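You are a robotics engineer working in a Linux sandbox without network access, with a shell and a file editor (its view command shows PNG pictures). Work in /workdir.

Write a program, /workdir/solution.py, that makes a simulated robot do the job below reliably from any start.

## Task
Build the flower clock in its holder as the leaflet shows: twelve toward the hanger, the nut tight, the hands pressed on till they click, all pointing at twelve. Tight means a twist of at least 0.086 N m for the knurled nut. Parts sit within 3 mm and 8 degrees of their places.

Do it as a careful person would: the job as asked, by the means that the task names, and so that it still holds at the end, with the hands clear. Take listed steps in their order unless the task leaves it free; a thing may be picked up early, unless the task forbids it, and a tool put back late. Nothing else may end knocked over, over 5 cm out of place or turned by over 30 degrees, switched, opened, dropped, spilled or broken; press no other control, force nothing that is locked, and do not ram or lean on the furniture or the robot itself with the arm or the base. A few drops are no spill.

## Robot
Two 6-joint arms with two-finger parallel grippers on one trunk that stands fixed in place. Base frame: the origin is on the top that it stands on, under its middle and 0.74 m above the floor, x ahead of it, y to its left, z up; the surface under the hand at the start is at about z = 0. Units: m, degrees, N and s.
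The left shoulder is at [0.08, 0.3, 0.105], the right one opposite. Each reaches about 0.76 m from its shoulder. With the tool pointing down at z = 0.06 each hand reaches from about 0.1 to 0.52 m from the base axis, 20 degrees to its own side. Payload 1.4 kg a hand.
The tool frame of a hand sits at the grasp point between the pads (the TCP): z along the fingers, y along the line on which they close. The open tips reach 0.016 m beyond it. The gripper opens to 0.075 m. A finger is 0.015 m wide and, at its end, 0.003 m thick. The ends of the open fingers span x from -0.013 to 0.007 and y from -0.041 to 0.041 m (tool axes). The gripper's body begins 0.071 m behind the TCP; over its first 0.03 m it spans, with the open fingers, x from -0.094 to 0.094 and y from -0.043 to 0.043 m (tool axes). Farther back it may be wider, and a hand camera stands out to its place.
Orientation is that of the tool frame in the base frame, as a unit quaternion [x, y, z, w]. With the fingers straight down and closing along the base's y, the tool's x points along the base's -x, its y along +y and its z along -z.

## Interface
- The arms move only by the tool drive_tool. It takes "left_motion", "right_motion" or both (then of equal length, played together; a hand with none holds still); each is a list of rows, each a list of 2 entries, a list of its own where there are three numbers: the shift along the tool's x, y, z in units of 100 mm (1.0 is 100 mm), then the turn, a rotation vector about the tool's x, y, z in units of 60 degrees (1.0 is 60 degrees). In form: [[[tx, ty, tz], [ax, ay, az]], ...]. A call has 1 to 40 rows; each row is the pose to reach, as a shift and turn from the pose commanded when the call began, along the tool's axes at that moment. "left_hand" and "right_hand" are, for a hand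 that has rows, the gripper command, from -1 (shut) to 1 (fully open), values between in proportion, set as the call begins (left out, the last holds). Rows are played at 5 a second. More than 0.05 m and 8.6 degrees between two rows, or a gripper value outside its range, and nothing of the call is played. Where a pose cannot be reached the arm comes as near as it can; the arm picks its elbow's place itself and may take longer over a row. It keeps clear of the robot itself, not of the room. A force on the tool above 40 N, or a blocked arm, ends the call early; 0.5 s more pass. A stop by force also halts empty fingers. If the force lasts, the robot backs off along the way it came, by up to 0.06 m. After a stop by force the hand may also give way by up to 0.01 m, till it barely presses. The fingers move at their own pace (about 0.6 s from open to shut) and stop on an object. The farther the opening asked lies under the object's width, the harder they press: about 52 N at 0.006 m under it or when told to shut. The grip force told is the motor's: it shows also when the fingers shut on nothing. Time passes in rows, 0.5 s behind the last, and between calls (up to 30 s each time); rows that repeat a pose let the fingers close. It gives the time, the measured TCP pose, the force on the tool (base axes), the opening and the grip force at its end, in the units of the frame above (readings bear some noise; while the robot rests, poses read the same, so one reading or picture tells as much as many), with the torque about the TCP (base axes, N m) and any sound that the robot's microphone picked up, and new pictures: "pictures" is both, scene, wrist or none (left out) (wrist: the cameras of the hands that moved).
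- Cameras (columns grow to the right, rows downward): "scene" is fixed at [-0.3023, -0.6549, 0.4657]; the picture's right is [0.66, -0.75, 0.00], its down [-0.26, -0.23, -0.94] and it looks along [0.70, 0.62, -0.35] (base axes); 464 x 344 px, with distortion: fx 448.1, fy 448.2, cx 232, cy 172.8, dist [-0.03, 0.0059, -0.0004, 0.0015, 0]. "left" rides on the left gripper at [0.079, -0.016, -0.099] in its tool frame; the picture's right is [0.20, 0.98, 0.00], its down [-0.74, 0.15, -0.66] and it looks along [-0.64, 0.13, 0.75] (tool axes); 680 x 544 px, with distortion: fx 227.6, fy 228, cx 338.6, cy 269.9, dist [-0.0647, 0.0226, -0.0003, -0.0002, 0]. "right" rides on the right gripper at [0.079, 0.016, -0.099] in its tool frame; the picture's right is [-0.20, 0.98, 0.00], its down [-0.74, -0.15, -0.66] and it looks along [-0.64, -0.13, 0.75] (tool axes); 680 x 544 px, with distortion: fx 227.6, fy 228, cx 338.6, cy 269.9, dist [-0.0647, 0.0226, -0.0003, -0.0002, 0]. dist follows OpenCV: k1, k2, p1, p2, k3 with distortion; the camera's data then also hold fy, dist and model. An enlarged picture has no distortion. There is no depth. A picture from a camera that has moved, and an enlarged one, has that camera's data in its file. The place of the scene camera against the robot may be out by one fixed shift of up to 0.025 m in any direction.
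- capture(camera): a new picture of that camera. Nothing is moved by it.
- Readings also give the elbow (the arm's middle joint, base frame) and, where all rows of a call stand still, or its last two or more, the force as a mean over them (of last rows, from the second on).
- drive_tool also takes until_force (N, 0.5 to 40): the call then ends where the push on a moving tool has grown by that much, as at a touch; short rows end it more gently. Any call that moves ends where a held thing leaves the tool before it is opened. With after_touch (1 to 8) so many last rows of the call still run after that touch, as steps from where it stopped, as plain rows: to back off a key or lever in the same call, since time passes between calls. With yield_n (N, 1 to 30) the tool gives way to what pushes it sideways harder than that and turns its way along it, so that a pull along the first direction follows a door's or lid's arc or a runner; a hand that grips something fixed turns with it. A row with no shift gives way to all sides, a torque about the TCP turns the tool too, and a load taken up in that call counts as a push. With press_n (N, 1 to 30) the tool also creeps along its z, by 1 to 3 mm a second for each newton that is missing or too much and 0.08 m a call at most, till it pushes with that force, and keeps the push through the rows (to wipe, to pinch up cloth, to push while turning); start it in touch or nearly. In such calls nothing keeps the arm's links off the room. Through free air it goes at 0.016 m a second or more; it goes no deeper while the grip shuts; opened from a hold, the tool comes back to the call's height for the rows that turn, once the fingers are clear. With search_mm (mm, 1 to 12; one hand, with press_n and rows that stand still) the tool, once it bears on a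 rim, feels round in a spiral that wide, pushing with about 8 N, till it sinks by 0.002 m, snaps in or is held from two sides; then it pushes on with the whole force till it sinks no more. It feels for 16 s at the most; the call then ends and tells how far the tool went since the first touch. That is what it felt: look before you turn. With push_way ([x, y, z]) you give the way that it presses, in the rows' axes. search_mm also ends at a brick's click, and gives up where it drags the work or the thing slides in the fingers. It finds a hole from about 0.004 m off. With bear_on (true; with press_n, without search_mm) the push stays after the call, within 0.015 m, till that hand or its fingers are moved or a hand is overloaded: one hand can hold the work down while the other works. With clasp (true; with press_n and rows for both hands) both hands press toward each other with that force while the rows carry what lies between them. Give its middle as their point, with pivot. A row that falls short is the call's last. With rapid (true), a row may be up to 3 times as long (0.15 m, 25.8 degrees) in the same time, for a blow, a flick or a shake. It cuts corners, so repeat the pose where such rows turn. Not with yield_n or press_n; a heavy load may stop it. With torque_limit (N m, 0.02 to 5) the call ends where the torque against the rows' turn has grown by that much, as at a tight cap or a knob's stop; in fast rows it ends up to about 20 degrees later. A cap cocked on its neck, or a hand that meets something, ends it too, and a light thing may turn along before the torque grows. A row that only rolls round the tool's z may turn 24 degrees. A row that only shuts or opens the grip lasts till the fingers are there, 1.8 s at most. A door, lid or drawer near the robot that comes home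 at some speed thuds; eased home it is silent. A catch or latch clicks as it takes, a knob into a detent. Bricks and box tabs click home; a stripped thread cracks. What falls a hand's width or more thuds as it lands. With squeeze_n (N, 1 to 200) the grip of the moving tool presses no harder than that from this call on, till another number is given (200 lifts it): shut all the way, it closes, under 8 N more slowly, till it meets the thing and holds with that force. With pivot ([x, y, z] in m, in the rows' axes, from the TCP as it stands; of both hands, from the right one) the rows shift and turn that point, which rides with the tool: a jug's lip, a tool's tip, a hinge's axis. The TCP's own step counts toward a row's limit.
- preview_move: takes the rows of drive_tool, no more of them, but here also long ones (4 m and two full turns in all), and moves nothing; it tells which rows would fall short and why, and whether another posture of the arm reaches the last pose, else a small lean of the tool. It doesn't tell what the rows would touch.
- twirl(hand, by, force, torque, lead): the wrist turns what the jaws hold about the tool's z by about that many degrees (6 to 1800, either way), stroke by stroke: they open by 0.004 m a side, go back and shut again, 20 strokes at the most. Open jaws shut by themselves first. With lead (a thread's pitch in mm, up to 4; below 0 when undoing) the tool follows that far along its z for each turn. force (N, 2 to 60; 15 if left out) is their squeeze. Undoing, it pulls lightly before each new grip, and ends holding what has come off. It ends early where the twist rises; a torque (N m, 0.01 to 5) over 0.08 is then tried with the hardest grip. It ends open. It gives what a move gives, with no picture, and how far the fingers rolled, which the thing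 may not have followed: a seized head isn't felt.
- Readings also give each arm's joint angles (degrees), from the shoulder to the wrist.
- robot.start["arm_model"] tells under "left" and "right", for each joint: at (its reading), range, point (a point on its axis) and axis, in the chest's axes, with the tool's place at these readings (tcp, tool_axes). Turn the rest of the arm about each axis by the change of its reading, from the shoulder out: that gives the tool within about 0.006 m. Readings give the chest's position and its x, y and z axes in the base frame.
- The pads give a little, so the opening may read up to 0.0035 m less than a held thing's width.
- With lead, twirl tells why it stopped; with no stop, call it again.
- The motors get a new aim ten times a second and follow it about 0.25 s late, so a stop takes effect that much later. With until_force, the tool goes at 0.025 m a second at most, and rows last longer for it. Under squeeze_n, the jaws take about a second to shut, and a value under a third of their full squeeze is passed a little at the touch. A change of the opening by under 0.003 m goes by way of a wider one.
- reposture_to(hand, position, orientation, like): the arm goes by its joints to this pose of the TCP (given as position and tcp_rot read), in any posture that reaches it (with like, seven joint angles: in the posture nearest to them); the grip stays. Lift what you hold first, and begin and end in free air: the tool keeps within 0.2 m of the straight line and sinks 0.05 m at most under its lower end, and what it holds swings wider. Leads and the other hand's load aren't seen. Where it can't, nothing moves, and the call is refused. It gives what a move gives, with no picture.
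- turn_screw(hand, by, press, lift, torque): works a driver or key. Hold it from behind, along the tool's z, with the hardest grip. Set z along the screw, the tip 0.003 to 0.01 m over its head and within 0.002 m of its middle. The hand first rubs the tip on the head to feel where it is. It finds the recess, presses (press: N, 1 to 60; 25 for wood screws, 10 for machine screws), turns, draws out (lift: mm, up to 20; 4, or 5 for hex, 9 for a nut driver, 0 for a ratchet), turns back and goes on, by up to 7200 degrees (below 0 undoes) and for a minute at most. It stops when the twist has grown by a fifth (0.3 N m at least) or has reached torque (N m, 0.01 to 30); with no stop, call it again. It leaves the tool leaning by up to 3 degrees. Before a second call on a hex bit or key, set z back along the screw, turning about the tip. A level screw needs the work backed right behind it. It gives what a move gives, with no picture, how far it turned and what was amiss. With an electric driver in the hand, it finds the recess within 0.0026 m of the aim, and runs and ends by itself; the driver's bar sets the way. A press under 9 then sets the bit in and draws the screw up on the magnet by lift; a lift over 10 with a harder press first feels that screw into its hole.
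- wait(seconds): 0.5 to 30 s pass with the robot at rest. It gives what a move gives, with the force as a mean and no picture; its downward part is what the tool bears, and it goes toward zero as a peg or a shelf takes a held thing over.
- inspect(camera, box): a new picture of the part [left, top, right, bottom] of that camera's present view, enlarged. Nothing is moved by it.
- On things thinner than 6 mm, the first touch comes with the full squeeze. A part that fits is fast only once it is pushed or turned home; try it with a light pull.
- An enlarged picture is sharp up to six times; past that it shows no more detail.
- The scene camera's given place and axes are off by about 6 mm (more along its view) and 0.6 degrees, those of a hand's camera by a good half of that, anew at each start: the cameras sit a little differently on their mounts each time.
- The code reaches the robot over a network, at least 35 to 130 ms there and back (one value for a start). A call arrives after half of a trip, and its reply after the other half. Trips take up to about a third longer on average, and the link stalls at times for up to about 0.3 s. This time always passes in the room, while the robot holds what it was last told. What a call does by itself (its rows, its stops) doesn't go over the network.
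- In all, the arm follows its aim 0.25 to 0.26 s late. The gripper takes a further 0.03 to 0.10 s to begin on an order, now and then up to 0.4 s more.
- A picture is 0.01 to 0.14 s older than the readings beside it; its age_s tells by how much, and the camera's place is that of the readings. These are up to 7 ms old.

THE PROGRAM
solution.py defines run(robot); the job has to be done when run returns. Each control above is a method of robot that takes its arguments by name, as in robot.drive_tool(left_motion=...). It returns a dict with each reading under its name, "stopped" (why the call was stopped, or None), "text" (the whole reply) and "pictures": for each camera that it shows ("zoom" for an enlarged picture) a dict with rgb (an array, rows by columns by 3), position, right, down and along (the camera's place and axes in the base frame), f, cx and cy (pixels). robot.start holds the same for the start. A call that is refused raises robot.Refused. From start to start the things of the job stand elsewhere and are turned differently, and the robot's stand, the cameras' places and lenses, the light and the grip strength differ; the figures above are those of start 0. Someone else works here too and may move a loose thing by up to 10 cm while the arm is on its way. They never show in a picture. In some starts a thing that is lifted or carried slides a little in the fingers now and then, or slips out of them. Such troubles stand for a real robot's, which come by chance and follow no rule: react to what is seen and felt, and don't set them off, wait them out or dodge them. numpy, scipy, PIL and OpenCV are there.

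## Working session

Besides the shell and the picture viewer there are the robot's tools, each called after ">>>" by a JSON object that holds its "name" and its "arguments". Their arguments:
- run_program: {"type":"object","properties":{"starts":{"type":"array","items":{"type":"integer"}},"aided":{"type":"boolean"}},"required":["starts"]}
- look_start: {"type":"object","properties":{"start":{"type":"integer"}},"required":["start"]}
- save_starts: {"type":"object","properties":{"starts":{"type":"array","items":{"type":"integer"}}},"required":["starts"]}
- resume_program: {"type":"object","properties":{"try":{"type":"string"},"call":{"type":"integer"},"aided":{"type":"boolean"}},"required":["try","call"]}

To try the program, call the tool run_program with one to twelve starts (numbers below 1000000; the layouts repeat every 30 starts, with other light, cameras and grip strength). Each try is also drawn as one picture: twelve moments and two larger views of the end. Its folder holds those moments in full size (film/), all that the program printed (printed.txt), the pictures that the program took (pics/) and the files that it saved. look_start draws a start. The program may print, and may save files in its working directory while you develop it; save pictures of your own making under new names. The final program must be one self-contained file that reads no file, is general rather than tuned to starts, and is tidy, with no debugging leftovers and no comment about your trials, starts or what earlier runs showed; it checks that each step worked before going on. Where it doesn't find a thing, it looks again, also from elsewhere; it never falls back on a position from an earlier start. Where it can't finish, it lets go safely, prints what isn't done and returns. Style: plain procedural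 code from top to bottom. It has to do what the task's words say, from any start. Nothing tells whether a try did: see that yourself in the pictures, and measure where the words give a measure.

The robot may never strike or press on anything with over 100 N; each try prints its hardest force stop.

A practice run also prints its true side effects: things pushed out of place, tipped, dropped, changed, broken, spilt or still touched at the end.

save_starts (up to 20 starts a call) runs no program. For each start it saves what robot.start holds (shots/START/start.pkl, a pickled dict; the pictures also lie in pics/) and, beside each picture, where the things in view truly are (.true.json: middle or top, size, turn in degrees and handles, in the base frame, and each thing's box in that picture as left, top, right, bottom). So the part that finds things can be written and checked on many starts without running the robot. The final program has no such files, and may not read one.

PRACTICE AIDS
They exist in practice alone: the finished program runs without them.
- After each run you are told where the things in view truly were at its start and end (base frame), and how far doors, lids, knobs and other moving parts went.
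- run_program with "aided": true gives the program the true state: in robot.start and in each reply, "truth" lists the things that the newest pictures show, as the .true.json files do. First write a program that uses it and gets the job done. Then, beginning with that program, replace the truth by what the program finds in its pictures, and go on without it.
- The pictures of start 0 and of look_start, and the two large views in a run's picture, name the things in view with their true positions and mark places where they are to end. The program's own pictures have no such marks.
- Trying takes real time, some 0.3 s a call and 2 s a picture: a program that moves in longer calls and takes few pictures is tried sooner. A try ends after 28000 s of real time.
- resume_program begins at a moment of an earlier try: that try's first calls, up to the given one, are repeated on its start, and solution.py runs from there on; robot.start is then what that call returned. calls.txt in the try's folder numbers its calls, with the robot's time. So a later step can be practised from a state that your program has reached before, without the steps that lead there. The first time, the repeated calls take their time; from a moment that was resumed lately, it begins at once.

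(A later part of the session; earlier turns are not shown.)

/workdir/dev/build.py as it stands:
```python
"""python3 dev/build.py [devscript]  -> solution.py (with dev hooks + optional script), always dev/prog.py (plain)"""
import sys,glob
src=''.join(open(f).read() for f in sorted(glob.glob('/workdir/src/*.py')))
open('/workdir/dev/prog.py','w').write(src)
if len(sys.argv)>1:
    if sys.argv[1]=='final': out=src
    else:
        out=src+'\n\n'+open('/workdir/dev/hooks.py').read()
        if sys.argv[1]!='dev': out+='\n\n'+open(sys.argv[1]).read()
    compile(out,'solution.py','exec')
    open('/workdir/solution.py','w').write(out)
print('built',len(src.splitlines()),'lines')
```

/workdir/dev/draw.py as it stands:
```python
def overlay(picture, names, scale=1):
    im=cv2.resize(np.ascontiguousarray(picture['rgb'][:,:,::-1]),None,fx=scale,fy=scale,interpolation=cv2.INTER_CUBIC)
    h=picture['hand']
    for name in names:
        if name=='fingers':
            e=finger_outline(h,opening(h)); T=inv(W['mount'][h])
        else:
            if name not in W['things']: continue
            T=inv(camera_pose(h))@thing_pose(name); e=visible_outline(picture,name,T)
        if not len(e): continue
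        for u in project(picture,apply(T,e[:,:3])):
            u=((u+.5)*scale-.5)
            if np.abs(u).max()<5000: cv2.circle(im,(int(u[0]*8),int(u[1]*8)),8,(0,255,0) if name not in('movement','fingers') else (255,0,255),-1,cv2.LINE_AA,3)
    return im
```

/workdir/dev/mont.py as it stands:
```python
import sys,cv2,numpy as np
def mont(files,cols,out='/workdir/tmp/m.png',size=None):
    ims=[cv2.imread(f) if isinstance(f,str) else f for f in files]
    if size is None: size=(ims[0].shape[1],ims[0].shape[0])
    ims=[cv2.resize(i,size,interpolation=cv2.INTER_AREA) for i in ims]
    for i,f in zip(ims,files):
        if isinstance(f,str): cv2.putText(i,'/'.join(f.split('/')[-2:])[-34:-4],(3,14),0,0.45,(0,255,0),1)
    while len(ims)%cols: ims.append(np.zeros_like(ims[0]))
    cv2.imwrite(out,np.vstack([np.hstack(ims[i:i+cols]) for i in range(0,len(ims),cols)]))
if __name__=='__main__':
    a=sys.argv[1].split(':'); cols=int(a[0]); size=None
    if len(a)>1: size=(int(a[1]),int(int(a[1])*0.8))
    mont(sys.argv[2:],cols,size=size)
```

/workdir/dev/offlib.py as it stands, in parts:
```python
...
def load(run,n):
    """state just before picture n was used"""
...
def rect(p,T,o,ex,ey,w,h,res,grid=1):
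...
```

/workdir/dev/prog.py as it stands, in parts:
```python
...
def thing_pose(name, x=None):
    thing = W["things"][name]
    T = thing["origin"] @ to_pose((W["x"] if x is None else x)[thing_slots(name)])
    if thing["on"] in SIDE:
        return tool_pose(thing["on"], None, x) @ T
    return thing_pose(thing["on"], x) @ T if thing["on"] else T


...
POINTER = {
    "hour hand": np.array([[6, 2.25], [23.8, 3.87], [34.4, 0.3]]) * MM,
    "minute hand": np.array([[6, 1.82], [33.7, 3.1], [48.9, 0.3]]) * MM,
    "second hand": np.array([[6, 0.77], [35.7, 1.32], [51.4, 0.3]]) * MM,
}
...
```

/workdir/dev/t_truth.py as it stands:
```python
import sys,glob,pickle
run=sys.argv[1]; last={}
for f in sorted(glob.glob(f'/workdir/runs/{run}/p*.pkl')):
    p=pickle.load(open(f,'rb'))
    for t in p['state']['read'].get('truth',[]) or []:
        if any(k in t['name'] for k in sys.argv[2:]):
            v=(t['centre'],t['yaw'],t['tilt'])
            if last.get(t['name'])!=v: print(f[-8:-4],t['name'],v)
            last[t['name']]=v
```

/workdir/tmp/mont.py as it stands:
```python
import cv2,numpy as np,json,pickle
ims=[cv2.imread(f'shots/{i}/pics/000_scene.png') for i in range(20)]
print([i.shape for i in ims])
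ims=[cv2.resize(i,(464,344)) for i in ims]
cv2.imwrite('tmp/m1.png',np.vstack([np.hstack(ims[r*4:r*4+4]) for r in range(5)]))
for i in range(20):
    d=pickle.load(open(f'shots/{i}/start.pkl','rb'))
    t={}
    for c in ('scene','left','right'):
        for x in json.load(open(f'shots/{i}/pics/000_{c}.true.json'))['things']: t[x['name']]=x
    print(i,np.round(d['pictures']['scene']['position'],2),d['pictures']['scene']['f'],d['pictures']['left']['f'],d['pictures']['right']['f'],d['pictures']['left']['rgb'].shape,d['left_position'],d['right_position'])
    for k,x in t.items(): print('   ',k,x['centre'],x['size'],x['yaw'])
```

```bash
cd /workdir; cat dev/hooks.py; cat dev/s4.py | tail -40; cat dev/offlib.py; cat dev/lg.sh; nproc; free -g
```

```text
# ======== development hooks ========
import pickle, time, os, re, traceback
np.set_printoptions(precision=2,suppress=True,linewidth=220)
exec(open('/workdir/dev/draw.py').read())
DEV={'n':0,'pic':None,'names':[],'k':0,'stage':'','t0':time.time(),'truth':{},'data':[]}
U=np.r_[[1000]*3,[57.296]*3]
LOG=open('log.txt','a')
def log(*a): print(f"[{DEV['n']} t{W['read'].get('t',0):.0f}]",*a,flush=True,file=LOG)
_call=call
def call(control,**k):
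    r=_call(control,**k); DEV['n']+=1
    for t in r.get('truth',[]) or []: DEV['truth'][t['name']]=t
    txt=r.get('text',''); W['heard']=W.get('heard','')+''.join(l[6:] for l in txt.splitlines() if l.startswith('heard'))
    extra=[l for l in txt.splitlines() if re.search('sound|hear|click|thud|crack|reach|stop|short|clear',l,re.I)]
    if (extra and extra!=['every row is in reach']) or r.get('stopped'): log('CALL',control,[e[:110] for e in extra] or r.get('stopped'))
    return r
def flush_pic():
    p=DEV['pic']
    if p is not None and DEV['names']:
        im=DEV['im']; cv2.putText(im,' '.join(DEV['names']),(3,538),0,.5,(0,255,255),1)
        cv2.imwrite(f"v{DEV['picn']:04d}.jpg",im,[1,88]); log('  pic',DEV['picn'],p['hand'][0],f"x{p['zoom']:.1f}",' '.join(DEV['names']))
    DEV['pic']=None; DEV['names']=[]
_prepared=prepared
def prepared(hand,picture):
    flush_pic(); p=_prepared(hand,picture); DEV['pic']=p; DEV['picn']=DEV['n']; DEV['drawn']=[]
    p['state']=dict(read={k:v for k,v in W['read'].items() if k not in('pictures','text')},x=W['x'].copy(),P=W['P'].astype(np.float64).copy() if DEV.get('keep') else None,things={k:dict(v) for k,v in W['things'].items()},mount=dict(W['mount']))
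    if DEV.get('keep'):
        pickle.dump({k:v for k,v in p.items() if k!='image'},open(f"p{DEV['n']:04d}.pkl",'wb'))
    return p
_sighting=sighting
def sighting(picture,name):
    r=_sighting(picture,name); DEV["shares"].append(r[0].mean()); return r
_see=see
def see(picture,name,*a,**k):
    DEV['shares']=[]; ok=_see(picture,name,*a,**k); sh=DEV['shares']
    if k.get('also'):
        log('  joint',name,ok,W['pointer seen'],' '.join(f'{a*100:.0f}/{b*100:.0f}' for a,b in list(zip(sh[::2],sh[1::2]))[:3]),len(sh)//2)
        cv2.imwrite(f"j{DEV['n']:04d}.jpg",np.hstack([overlay(p,[name]) for p in (picture,*k['also'])]),[1,85])
    elif (max(sh)>0 or name in PARTS) and picture is DEV['pic']:
        DEV['names'].append(f"{SHORT(name)}{'+' if ok else '-'}"+'/'.join(f'{s*100:.0f}' for s in (sh if len(sh)<5 else sh[:3]+[max(sh[3:])]))); DEV['drawn'].append(name)
        DEV['im']=overlay(picture,DEV['drawn'])
    return ok
def SHORT(n): return {'dial board':'dB','hands board':'hB','holder':'H','movement':'M'}.get(n) or (n.split()[0 if n in POINTER else 1][:4])
def rel(name,to='movement'):
    T=inv(thing_pose(to))@thing_pose(name); return f"xyz{T[:3,3]*1000} yaw{yaw_of(T):.1f} tilt{tilt_of(T):.1f}"
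def status():
    out=[]
    for h in SIDE:
        n=held_by(h)
        if n: out.append(f"{SHORT(n)} {rel(n)} inhand{in_hand(h,n)[:3,3]*1000} spin{np.degrees(np.arcsin(in_hand(h,n)[1,0])):.0f} w{opening(h)*1000:.1f}")
    return ' '.join(out)
def traced(fn,show=lambda a,r:''):
    def f(*a,**k):
        n0=DEV['n']; r=fn(*a,**k); flush_pic()
        log(fn.__name__,*[x for x in a if isinstance(x,str)],f"({DEV['n']-n0} calls)",'->',r if isinstance(r,(bool,np.bool_,str,tuple,float,np.floating)) and 'array' not in str(r) else '',show(a,r),status()); return r
    f.__name__=fn.__name__
    return f
trim=traced(trim,lambda a,r:f"miss{(apply(tool_pose(a[0]),a[1])-a[2])*1000}")
move=traced(move,lambda a,r:f"miss{(tool_pose(a[0])[:3,3]-a[1][:3,3])*1000} rot{to_vector(inv(a[1])@tool_pose(a[0]))[3:]/DEG}")
sink=traced(sink,lambda a,r:f"dz{(apply(tool_pose(a[0]),a[1])[2]-a[2])*1000:.1f} lag{W['command'][a[0]]-read_joints(a[0])}")
choose_top_grip=traced(choose_top_grip,lambda a,r:r and f"{r[1]} lean{180-tilt_of(r[2]):.0f} yaw{wrap(yaw_of(r[2])+180):.0f} worth{r[0]:.2f}")
free_spot=traced(free_spot,lambda a,r:r is not None and f"{r[:2,3]*1000} yaw{yaw_of(r):.0f}")
close_in=traced(close_in,lambda a,r:f"miss{(apply(tool_pose(a[0]),inv(a[2])[:3,3])-thing_pose(a[1])[:3,3])*1000}")
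choose_turner=traced(choose_turner,lambda a,r:r)
for _n in 'travel lift nut_height choose_side_grip best_placing_ find_loose find_near study_dial find_fixture set_opening study study_shaft search dial_turn nut_stroke swing turn_dial wiggle set_down'.split():
    if _n in globals(): globals()[_n]=traced(globals()[_n])
let_go=traced(let_go,lambda a,r:rel(a[1]) if a[1] in W['things'] else '')
def checkpoint(tag):
    import json
    flush_pic(); call('wait',seconds=0.5); S={k:v for k,v in W.items() if k!='robot'}
    pickle.dump((S,DEV['n']),open(f'ck_{tag}.pkl','wb')); log('=== CHECKPOINT',tag,'call',DEV['n'],f"real {time.time()-DEV['t0']:.0f}s")
    json.dump([W['read']['t'],list(map(float,W['read']['left_position'])),list(map(float,W['read']['right_position']))],open(f'ck_{tag}.json','w'))
    print(f"{tag}@{DEV['n']}",end=' ')
def restore(robot,path=None):
    import json,glob
    if path is None:
        r=robot.start; d=lambda v:abs(v[0]-r['t'])*0.001+np.abs(np.array(v[1])-r['left_position']).max()+np.abs(np.array(v[2])-r['right_position']).max()
        path=min(glob.glob('/workdir/runs/*/ck_*.json'),key=lambda f:d(json.load(open(f))))[:-4]+'pkl'
    S,n=pickle.load(open(path,'rb')); W.clear(); W.update(S); W['robot']=robot; DEV['n']=n; W.setdefault('clicked',None)
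    if 'left_position' in robot.start:
        log('restored',path,'drift',*[ (np.array(robot.start[h+'_position'])-W['read'][h+'_position'])*1000 for h in SIDE]); W['read']=robot.start
    return os.path.basename(path)[3:-4]
def guarded(f):
    try: f()
    except Exception as e: flush_pic(); traceback.print_exc(file=LOG); print('EXC',repr(e))
    flush_pic(); LOG.flush()

def tr(*names):
    out=[]
    for n in names:
        t=DEV['truth'].get(n)
        if t: out.append(f"{n}: c{np.array(t['centre'])*1000} z{t['foot_top_z']} yaw{t['yaw']} tilt{t['tilt']} "+str({k:v for k,v in t.items() if k not in('name','centre','size','yaw','tilt','foot_top_z','box')} or ''))
    log('   TRUTH',' | '.join(out))

_play=play
def play(hand,path,*a,**k):
    q0=read_joints(hand); r=_play(hand,path,*a,**k)
    with open('plays.txt','a') as f: print(DEV['n'],hand,len(path),*np.round(np.r_[q0,read_joints(hand),W['command'][hand],W['read'][hand+'_ft_force'],W['read'][hand+'_moment']],3),file=f)
    return r
    return place

def drop_test(name):
    import json
    hand=pick(name)
    yaw=best_placing(hand,name,inv(in_hand(hand,name)))[2]
    goal=swung_up(hand,needed_joints(hand,seat_pose(name,yaw,0.085)@inv(in_hand(hand,name))),0.021)
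    place=let_fall(hand,name,goal); DEV['truth'].pop(name,None); pics=[]
    def shoot(h):
        p=wide_picture(h); pics.append(DEV['n']); see_fixtures(p)
        if name not in DEV['truth']: call('capture',camera='scene')
        if name in DEV['truth'] and in_view(p,DEV['truth'][name]['centre']):
            close_picture(h,np.array(DEV['truth'][name]['centre']),np.ptp(SURFACE[name],axis=0).max()+0.08); pics.append(DEV['n'])
    flat=place*[1,1,0]
    if watch(hand,ring_points(0.03,ground(flat[None])[0]+0.01,8,flat),0.22): shoot(hand)
    t=DEV['truth'].get(name)
    if t:
        c=np.array(t['centre'])
        if (t['tilt']>4 or np.linalg.norm((c-place)[:2])>0.07) and watch(hand,ring_points(0.01,c[2]+0.006,8,c),0.16): shoot(hand)
        t=DEV['truth'][name]
        suppose(name,None,true_pose(name),spread(2,0.3,0.5,2))
        print(SHORT(name),f"{place[2]*1000:.0f}>z{t['foot_top_z'][0]*1000:.0f}-{t['foot_top_z'][1]*1000:.0f} t{t['tilt']} d{np.linalg.norm((c-place)[:2])*1000:.0f}",end='; ')
    else: print(SHORT(name),'unseen',end='; ')
    with open('drops.txt','a') as f: print(json.dumps(dict(name=name,place=place.tolist(),truth=t,pics=pics)),file=f)
def run(robot):
    DEV['keep']=True
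    def job():
        begin(robot); survey(); names=[HANGER,GASKET,SPACER,WASHER,NUT,*POINTER]
        if rng().uniform()<0.4 or abs(thing_pose('hands board')[1,3]+0.34)<0.012:
            for name in names[:3]+[DIAL]: put_on(name)
            names=names[3:]
        for name in names:
            try:
                if name not in W['things']: search(name)
                drop_test(name)
            except (Mishap,Unfinished) as e:
                print('!',e,end='; ')
                for h in SIDE:
                    if held_by(h): del W['things'][held_by(h)]; set_opening(h,0.06)
    guarded(job)
import sys,pickle,time,glob; sys.path.insert(0,'/workdir/dev')
exec(open('/workdir/dev/prog.py').read()); exec(open('/workdir/dev/draw.py').read())
from mont import mont
np.set_printoptions(precision=2,suppress=True,linewidth=200)
U=np.r_[[1000]*3,[57.296]*3]
def load(run,n):
    """state just before picture n was used"""
    if W.get('_run')!=run:
        W.clear(); W['_run']=run; W['lens']={}
        for f in sorted(glob.glob(f'/workdir/runs/{run}/p*.pkl')):
            p=pickle.load(open(f,'rb'))
            if abs(p['zoom']-1)<1e-6: W['lens'][p['hand']]=p
            if len(W['lens'])==2: break
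        W['read']=p['state']['read']; W['heard']=''; W['taken']=set(); W['last place']={}
        start_filter([*FIXTURES,*PARTS]); start_arms()
    p=pickle.load(open(f'/workdir/runs/{run}/p{n:04d}.pkl','rb')); st=p['state']
    W['read']=st['read']; W['x']=st['x'].copy(); W['P']=st['P'].astype(float); W['things']={k:dict(v) for k,v in st['things'].items()}; W['mount']=dict(st['mount'])
    return prepared(p['hand'],p)
def pics(run): return [int(f[-8:-4]) for f in sorted(glob.glob(f'/workdir/runs/{run}/p*.pkl'))]
def rect(p,T,o,ex,ey,w,h,res,grid=1):
    a,b=np.meshgrid(np.arange(w[0],w[1],res),np.arange(h[1],h[0],-res))
    P=(np.array(o)+a[...,None]*np.array(ex)+b[...,None]*np.array(ey))/1000
    u=project(p,apply(inv(camera_pose(p['hand']))@T,P)).astype(np.float32); im=cv2.remap(p['rgb'],u[...,0],u[...,1],cv2.INTER_CUBIC)[:,:,::-1].copy()
    if grid:
        for v in np.arange(np.ceil(h[0]/grid)*grid,h[1],grid):
            y=int(round((h[1]-v)/res)); big=round(v/grid)%5==0; cv2.line(im,(0,y),(14 if big else 6,y),(0,255,0),1)
            if big: cv2.putText(im,f'{v:g}',(16,y+4),0,.4,(0,255,0),1)
        for v in np.arange(np.ceil(w[0]/grid)*grid,w[1],grid):
            x=int(round((v-w[0])/res)); big=round(v/grid)%5==0; H=im.shape[0]; cv2.line(im,(x,H),(x,H-(14 if big else 6)),(0,255,0),1)
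            if big: cv2.putText(im,f'{v:g}',(x-8,H-17),0,.4,(0,255,0),1)
    return im
#!/bin/bash
# lg.sh run from to
awk -v a=$2 -v b=$3 '{n=substr($1,2)+0; if(substr($1,1,1)=="[") ok=(n>=a&&n<=b); if(ok) print}' /workdir/runs/$1/log.txt | grep -v 'set_opening\|  File\|\^\^' | sed 's/ t[0-9]*\]/]/; s/  */ /g; s/np.float64//g; s/np.int64//g; s/ ([0-9] calls)//; s/steel //; s/rubber //; s/dial spacer/spacer/; s/brass //; s/knurled //; s/flowered //; s/ right/ R/; s/ left/ L/' | cut -c1-${4:-200}
2
               total        used        free      shared  buff/cache   available
Mem:               3           0           2           0           1           3
Swap:              0           0           0
```

```bash
cd /workdir; ls runs/027_start204 | head -20; grep -n "DROP\|MISHAP\|RETRY\|UNFINISHED\|STEP" runs/027_start204/printed.txt | head -40; cd dev; python3 t_truth.py 027_start204 'flowered dial' | head -20
```

```text
calls.txt
drops.txt
film
film.png
log.txt
p0000.pkl
p0004.pkl
p0008.pkl
p0012.pkl
p0013.pkl
p0017.pkl
p0024.pkl
p0025.pkl
p0027.pkl
p0028.pkl
p0030.pkl
p0038.pkl
p0050.pkl
p0051.pkl
p0055.pkl
0000 flowered dial ([0.343, 0.316, 0.064], -73.0, 0)
0050 flowered dial ([0.423, 0.312, 0.009], -52.0, 1)
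```

```bash
cd /workdir; python3 dev/build.py final; bash dev/lg.sh 027_start204 0 56 220; cat runs/027_start204/printed.txt; head -60 runs/027_start204/calls.txt | cut -c1-160 | tail -30
```

```text
built 2360 lines
[3] travel L -> 
[4] pic 4 l x1.0 dB+73
[4] find_fixture dial board -> True 
[4] find_fixture holder -> True 
[7] travel R -> 
[8] pic 8 r x1.0 H+56 dial-0 hB+99
[8] find_fixture hands board -> True 
[11] travel L -> 
[13] pic 12 l x1.0 H+99 M+73 dB+66 hB+97 dial+71
[13] pic 13 l x5.7 spac+97
[13] find_near L spacer -> True 
[13] find_loose spacer -> True 
[16] travel R -> 
[17] pic 17 r x1.0 H+69 M-52 hB+99 dial-0
[17] choose_top_grip hanger -> L lean10 yaw0 worth1.17 
[17] choose_top_grip hanger -> L lean10 yaw0 worth1.20 
[20] travel R -> 
[23] travel L -> 
[25] pic 24 l x1.0 dB+87 dial+76 hang+91
[25] pic 25 l x3.8 hang+88
[25] study L hanger -> True 
[26] move L -> miss[ 0.42 -0.11 -0.44] rot[ 0.23 -0.08 -0.22] 
[28] pic 27 l x1.0 dB+97 dial+75 hang+88
[28] pic 28 l x3.5 hang+94
[28] study L hanger -> True 
[29] move L -> miss[0.05 0.86 0.63] rot[-0.15 -0.27 0.16] 
[30] pic 30 l x3.4 hang+93
[30] study L hanger -> True 
[35] trim L -> True miss[ 0.28 -0.56 -0.45] 
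[35] close_in L hanger -> True miss[ 0.28 -0.56 -0.45] 
[38] pic 38 l x3.4 hang+92
[38] study L hanger -> True 
[39] move L -> miss[-2.33 -1.22 -2.08] rot[ 0.13 0.58 -0.01] hang xyz[-74.44 339.64 37.73] yaw16.5 tilt0.3 inhand[ 3. 0.39 11.77] spin-0 w29.2
[39] lift L -> hang xyz[-74.44 339.64 37.73] yaw16.5 tilt0.3 inhand[ 3. 0.39 11.77] spin-0 w29.2
[43] DROP hanger 0.51 [366.46 311.72 131.88] 10
[49] watch L -> True 
[51] pic 50 l x1.0 dB+69 dial-17
[54] watch L -> True 
[56] pic 55 l x1.0 dB+84 dial-3
[56] choose_top_grip gasket -> L lean10 yaw15 worth1.20 
[56] choose_top_grip gasket -> L lean10 yaw15 worth1.20 
hang 132>z8-9 t180 d73; gask 124>z67-88 t37 d5; spac 31>z0-8 t0 d11; wash 48>z8-10 t180 d19; nut 103>z0-8 t0 d1; hour 123>z39-68 t142 d25; minu 112>z0-5 t0 d88; seco 87>z8-14 t0 d20; 31 30.6 s drive_tool
32 31.6 s drive_tool
33 32.5 s drive_tool
34 33.5 s drive_tool
35 34.5 s drive_tool
36 35.2 s drive_tool
37 38.2 s drive_tool
38 38.3 s inspect
39 40.4 s drive_tool
40 41.2 s reposture_to
41 41.5 s preview_move
42 41.6 s preview_move
43 45.6 s drive_tool
44 47.1 s drive_tool
45 49.7 s wait
46 55.1 s reposture_to
47 55.2 s preview_move
48 55.4 s preview_move
49 58.8 s drive_tool
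50 58.8 s capture
51 59.1 s inspect
52 60.4 s reposture_to
53 60.7 s preview_move
54 64.0 s drive_tool
55 64.1 s capture
56 64.3 s inspect
57 65.5 s reposture_to
58 65.5 s preview_move
59 66.9 s drive_tool
60 66.9 s capture
```

```bash
cd /workdir; ls runs/027_start204/v00[0-5]*.jpg; rm -f tmp/m.png; python3 dev/mont.py 3:600 runs/027_start204/v0024.jpg runs/027_start204/v0027.jpg runs/027_start204/v0030.jpg runs/027_start204/v0038.jpg runs/027_start204/v0050.jpg runs/027_start204/film/*01*
```

```text
runs/027_start204/v0004.jpg
runs/027_start204/v0008.jpg
runs/027_start204/v0012.jpg
runs/027_start204/v0013.jpg
runs/027_start204/v0017.jpg
runs/027_start204/v0024.jpg
runs/027_start204/v0025.jpg
runs/027_start204/v0027.jpg
runs/027_start204/v0028.jpg
runs/027_start204/v0030.jpg
runs/027_start204/v0038.jpg
runs/027_start204/v0050.jpg
runs/027_start204/v0055.jpg
```

View /workdir/tmp/m.png

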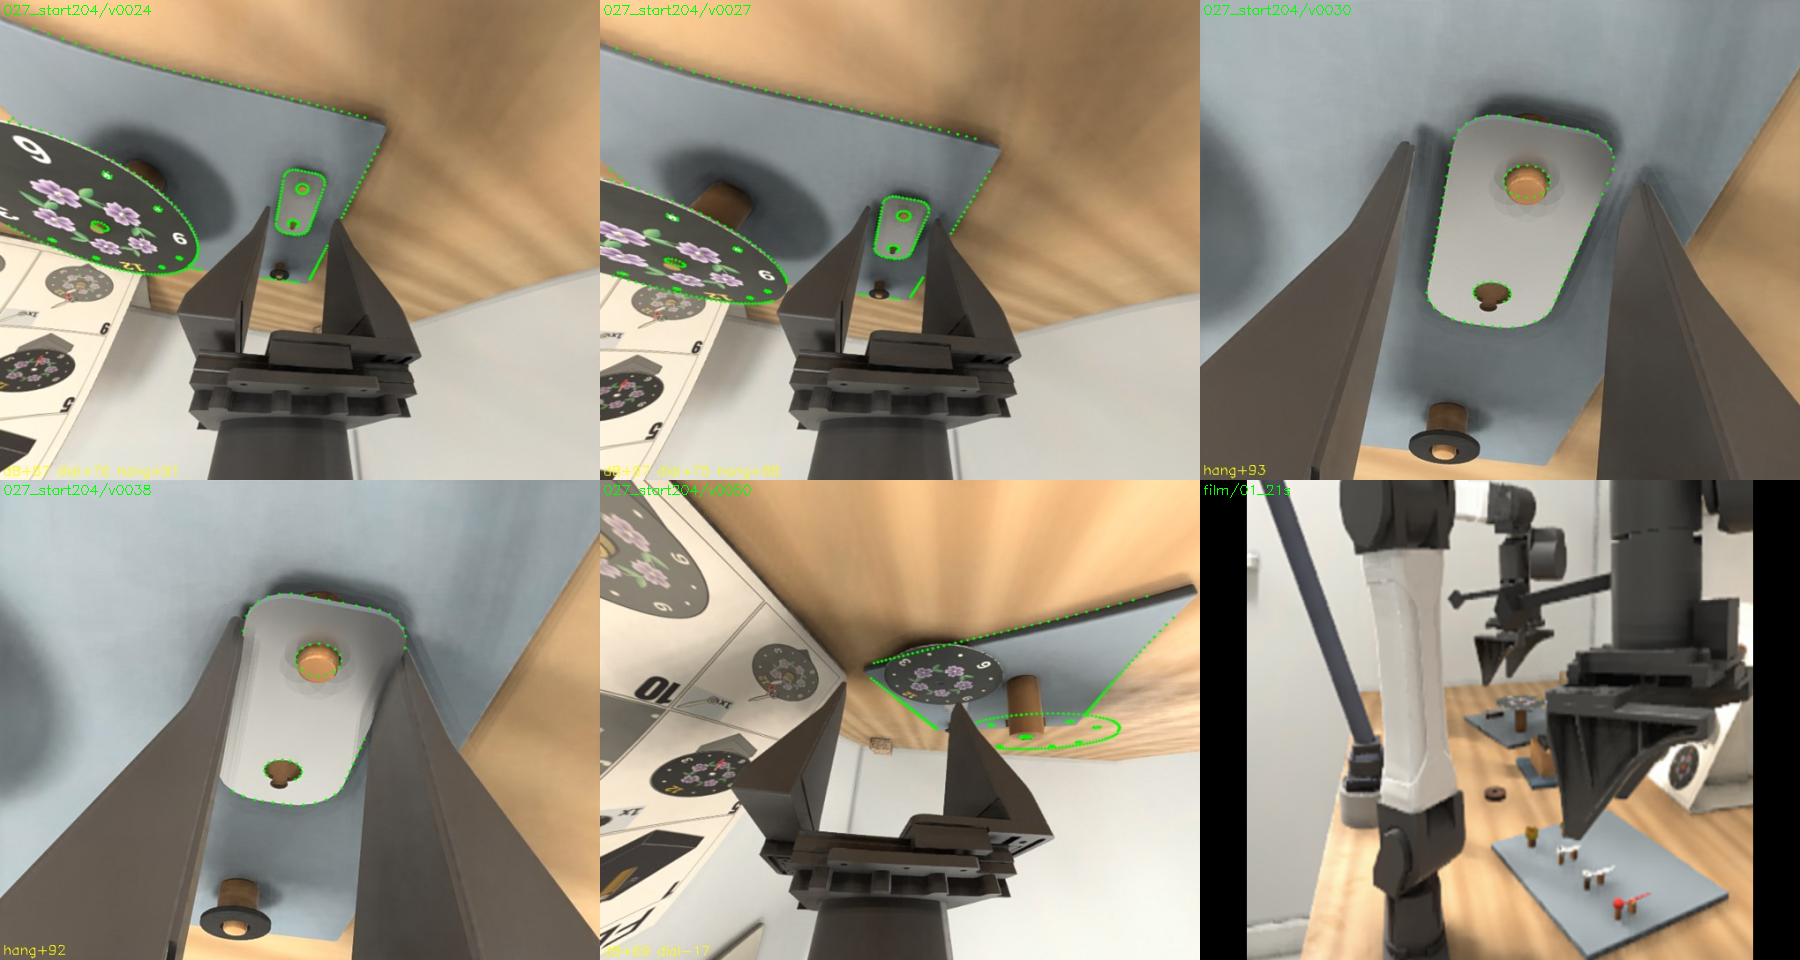

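```bash
cd /workdir; cat > dev/t_drops.py <<'E'
from offlib import *
import json
def drops():
    for run in sorted(glob.glob('/workdir/runs/0*_*/drops.txt')):
        for l in open(run):
            d=json.loads(l); d['run']=run.split('/')[-2]; yield d
if __name__=='__main__':
    ims=[]
    for k,d in enumerate(drops()):
        t=d['truth']
        print(k,d['run'],d['name'],t and (t['centre'],t['tilt'],t['foot_top_z']),d['pics'])
        if not d['pics']: continue
        p=pickle.load(open(f"/workdir/runs/{d['run']}/p{d['pics'][-1]:04d}.pkl",'rb'))
        im=cv2.resize(p['rgb'][:,:,::-1],(240,192),interpolation=cv2.INTER_AREA).copy(); cv2.putText(im,f"{k} {d['name'].split()[0 if d['name'] in POINTER else 1]}",(2,12),0,.45,(0,255,0),1); ims.append(im)
    ims+=[ims[0]*0]*(-len(ims)%8)
    cv2.imwrite('/workdir/tmp/m.png',np.vstack([np.hstack(ims[i:i+8]) for i in range(0,len(ims),8)]))
E
cd dev; python3 t_drops.py | awk '{$1=$1};1' | cut -c1-130 | sed 's/027_start//'
```

```text
0 201 brass washer ([0.391, -0.141, 0.001], 180, [0.0, 0.002]) [268, 269, 273, 274]
1 201 knurled nut ([0.347, -0.17, 0.009], 146, [-0.001, 0.018]) [304, 305, 309, 310]
2 201 hour hand ([0.342, -0.258, 0.011], 0, [0.008, 0.013]) [335, 336]
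3 201 minute hand ([0.326, -0.316, 0.012], 90, [0.004, 0.021]) [361, 362, 366, 367]
4 201 second hand ([0.293, -0.35, 0.011], 0, [0.008, 0.014]) [395, 396]
5 204 steel hanger ([0.404, 0.374, 0.009], 180, [0.008, 0.009]) [50, 51, 55, 56]
6 204 rubber gasket ([0.354, 0.09, 0.078], 37, [0.067, 0.088]) [83, 84, 88, 89]
7 204 dial spacer ([0.216, 0.022, 0.004], 0, [0.0, 0.008]) [122, 123]
8 204 brass washer ([0.305, -0.13, 0.009], 180, [0.008, 0.01]) [148, 149, 153, 154]
9 204 knurled nut ([0.289, 0.003, 0.004], 0, [0.0, 0.008]) [216, 217]
10 204 hour hand ([0.384, 0.084, 0.054], 142, [0.039, 0.068]) [245, 246, 250, 251]
11 204 minute hand ([0.45, 0.111, 0.003], 0, [0.0, 0.005]) [276, 277, 281, 282]
12 204 second hand ([0.377, -0.267, 0.011], 0, [0.008, 0.014]) [306, 307]
13 207 brass washer ([0.356, -0.114, 0.009], 180, [0.008, 0.01]) [291, 292, 296, 297]
14 207 knurled nut ([0.34, -0.061, 0.004], 180, [0.0, 0.008]) [329, 330, 334, 335]
15 207 hour hand ([0.359, -0.18, 0.013], 92, [0.005, 0.021]) [365, 366, 370, 371]
16 207 minute hand ([0.36, 0.004, 0.001], 174, [-0.004, 0.006]) [401, 402, 407, 408]
17 207 second hand ([0.436, 0.009, 0.003], 0, [0.0, 0.006]) [433, 434]
18 210 brass washer ([0.348, -0.194, 0.001], 0, [0.0, 0.002]) [274, 275]
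19 210 knurled nut ([0.355, -0.026, 0.073], 0, [0.069, 0.077]) [301, 302]
20 210 hour hand ([0.358, -0.229, 0.011], 0, [0.008, 0.013]) [326, 327]
21 210 minute hand ([0.319, -0.352, 0.011], 0, [0.008, 0.013]) [351, 352]
22 210 second hand ([0.452, -0.175, 0.003], 0, [0.0, 0.006]) [378, 379]
23 216 steel hanger ([0.321, 0.517, 0.001], 180, [0.0, 0.001]) [47, 48, 52, 53]
24 216 rubber gasket ([0.423, 0.367, 0.009], 0, [0.008, 0.011]) [93, 94]
25 216 dial spacer ([0.374, -0.142, 0.012], 0, [0.008, 0.016]) [123, 124]
26 216 brass washer ([0.321, -0.017, 0.009], 0, [0.008, 0.01]) [152, 153]
27 216 knurled nut ([0.255, -0.124, 0.004], 180, [0.0, 0.008]) [176, 177, 181, 182]
28 216 hour hand ([0.318, -0.113, 0.003], 0, [0.0, 0.005]) [206, 207]
29 216 minute hand ([0.289, -0.28, 0.011], 0, [0.008, 0.013]) [231, 232]
30 216 second hand ([0.337, -0.33, 0.011], 0, [0.008, 0.014]) [256, 257]
31 22 brass washer ([0.367, -0.299, 0.009], 0, [0.008, 0.01]) [291, 292]
32 22 knurled nut ([0.265, -0.231, 0.012], 180, [0.008, 0.016]) [320, 321, 325, 326]
33 22 hour hand ([0.383, -0.161, 0.003], 0, [0.0, 0.005]) [350, 351]
34 22 minute hand ([0.387, -0.216, 0.003], 0, [0.0, 0.005]) [374, 375]
35 22 second hand ([0.4, -0.169, 0.003], 7, [-0.001, 0.007]) [399, 400, 404, 405]
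36 23 brass washer ([0.376, 0.038, 0.069], 0, [0.069, 0.07]) [266, 267]
37 23 knurled nut ([0.313, -0.123, 0.012], 0, [0.008, 0.016]) [295, 296]
38 23 hour hand ([0.339, -0.176, 0.011], 0, [0.008, 0.013]) [320, 321]
39 23 minute hand ([0.349, -0.191, 0.011], 0, [0.008, 0.013]) [346, 347]
40 23 second hand ([0.293, -0.295, 0.011], 0, [0.008, 0.014]) [370, 371]
41 28 steel hanger ([0.356, 0.327, 0.009], 0, [0.008, 0.009]) [46, 47]
42 28 rubber gasket ([0.305, 0.09, 0.077], 33, [0.068, 0.087]) [76, 77, 81, 82]
43 28 brass washer ([0.361, -0.064, 0.009], 180, [0.008, 0.01]) [118, 119, 123, 124]
44 28 knurled nut ([0.188, -0.023, 0.004], 0, [0.0, 0.008]) [186, 187]
45 28 hour hand ([0.33, 0.001, 0.003], 0, [0.0, 0.005]) [224, 225]
46 28 minute hand ([0.294, 0.038, 0.031], 58, [0.007, 0.056]) [252, 253, 258, 259]
47 28 second hand ([0.343, 0.054, 0.051], 0, [0.048, 0.054]) [288, 289]
```

View /workdir/tmp/m.png

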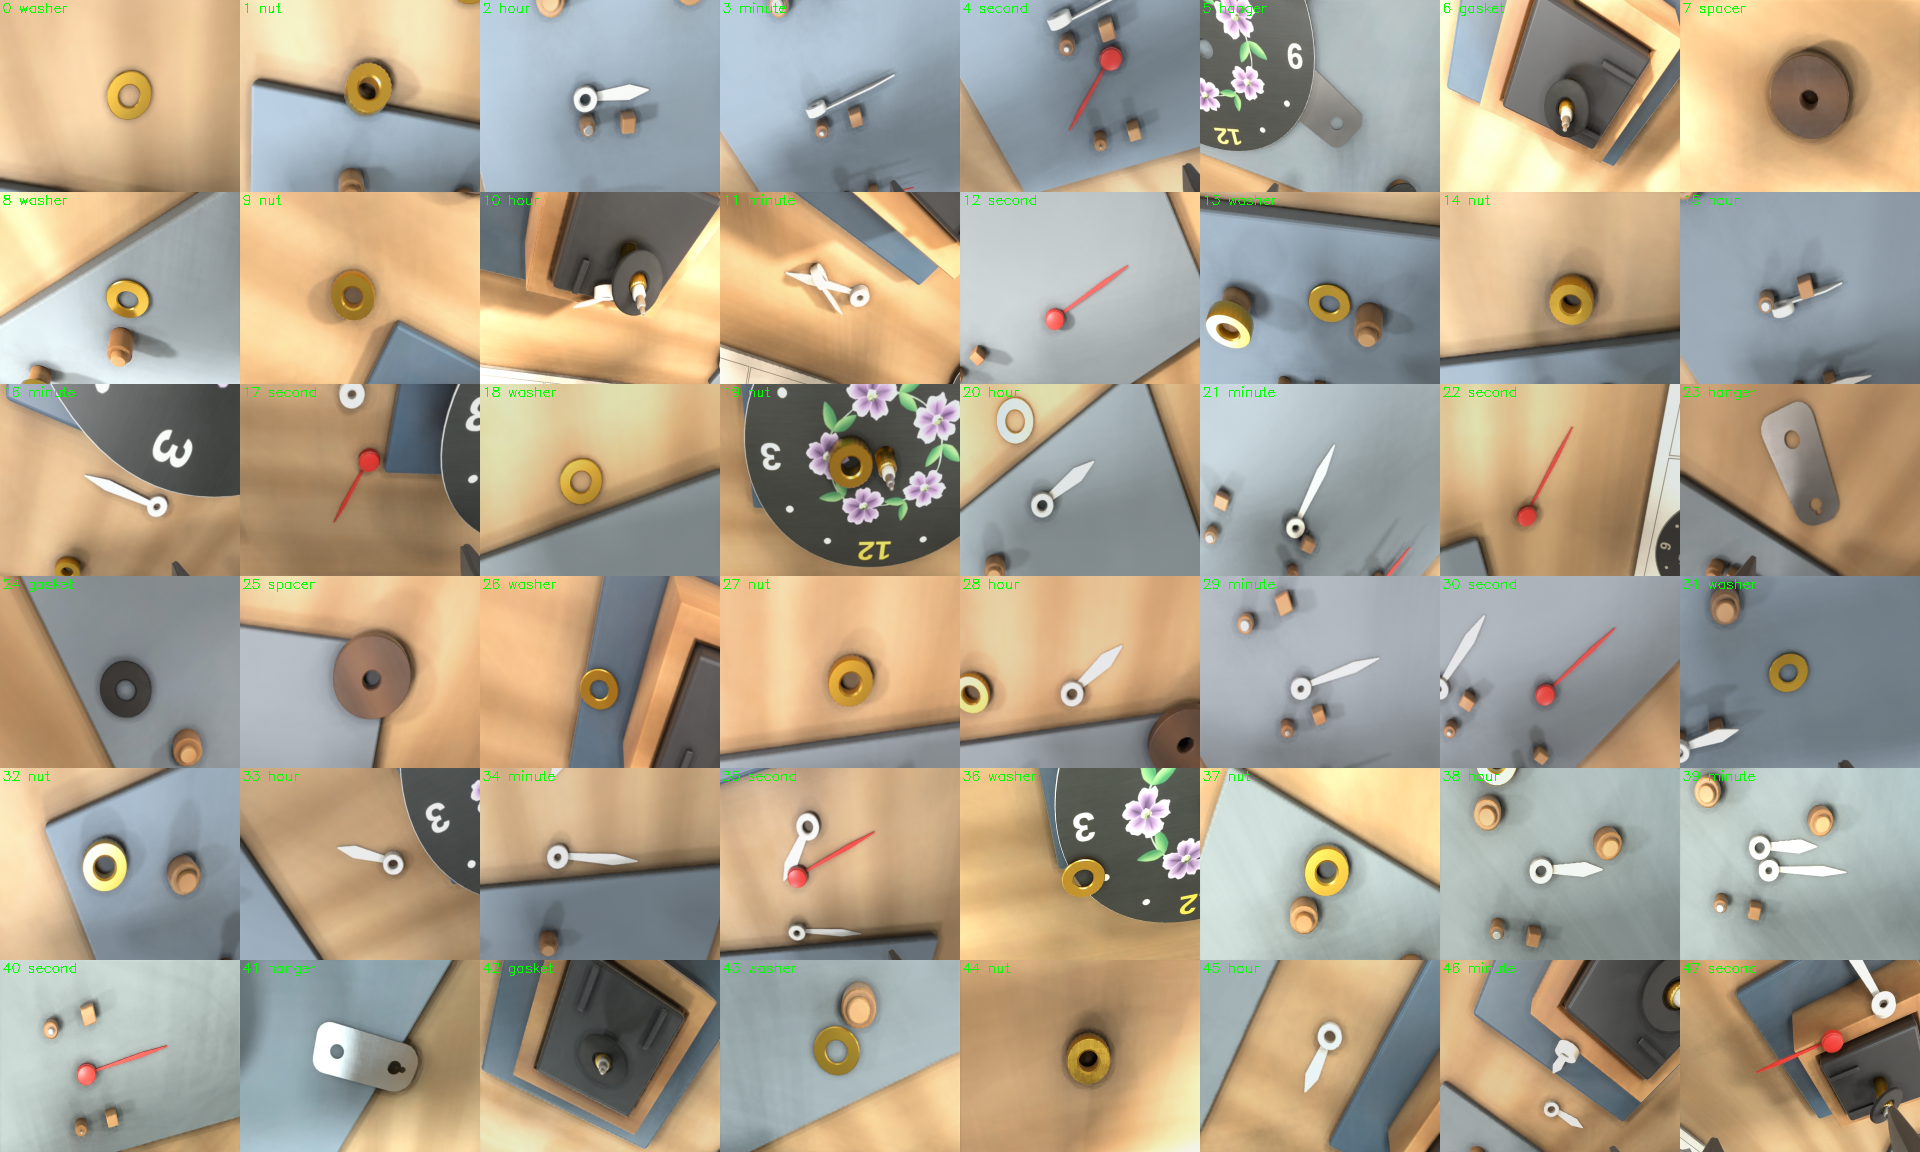

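```bash
cd /workdir/dev; cat > t_pegs.py <<'E'
from offlib import *
ims=[]
for run,n,b,o,z in [('027_start23',371,'hands board',(-45,-90),20),('027_start23',321,'hands board',(-45,30),20),('027_start216',232,'hands board',(-45,-30),20),('027_start207',297,'hands board',(0,85),20),('027_start23',296,'hands board',(-60,85),20),('027_start216',94,'dial board',(70,75),20),('027_start216',47,'dial board',(-59,75),20),('027_start28',46,'dial board',(-59,75),20)]:
    p=load(run,n); im=rect(p,thing_pose(b),(*o,z),(1,0,0),(0,1,0),(-16,50),(-18,18),0.14,1); ims.append(im)
cv2.imwrite('/workdir/tmp/m.png',np.vstack([np.hstack(ims[i:i+4]) for i in (0,4)]))
E
python3 t_pegs.py
```

```text
(no output)
```

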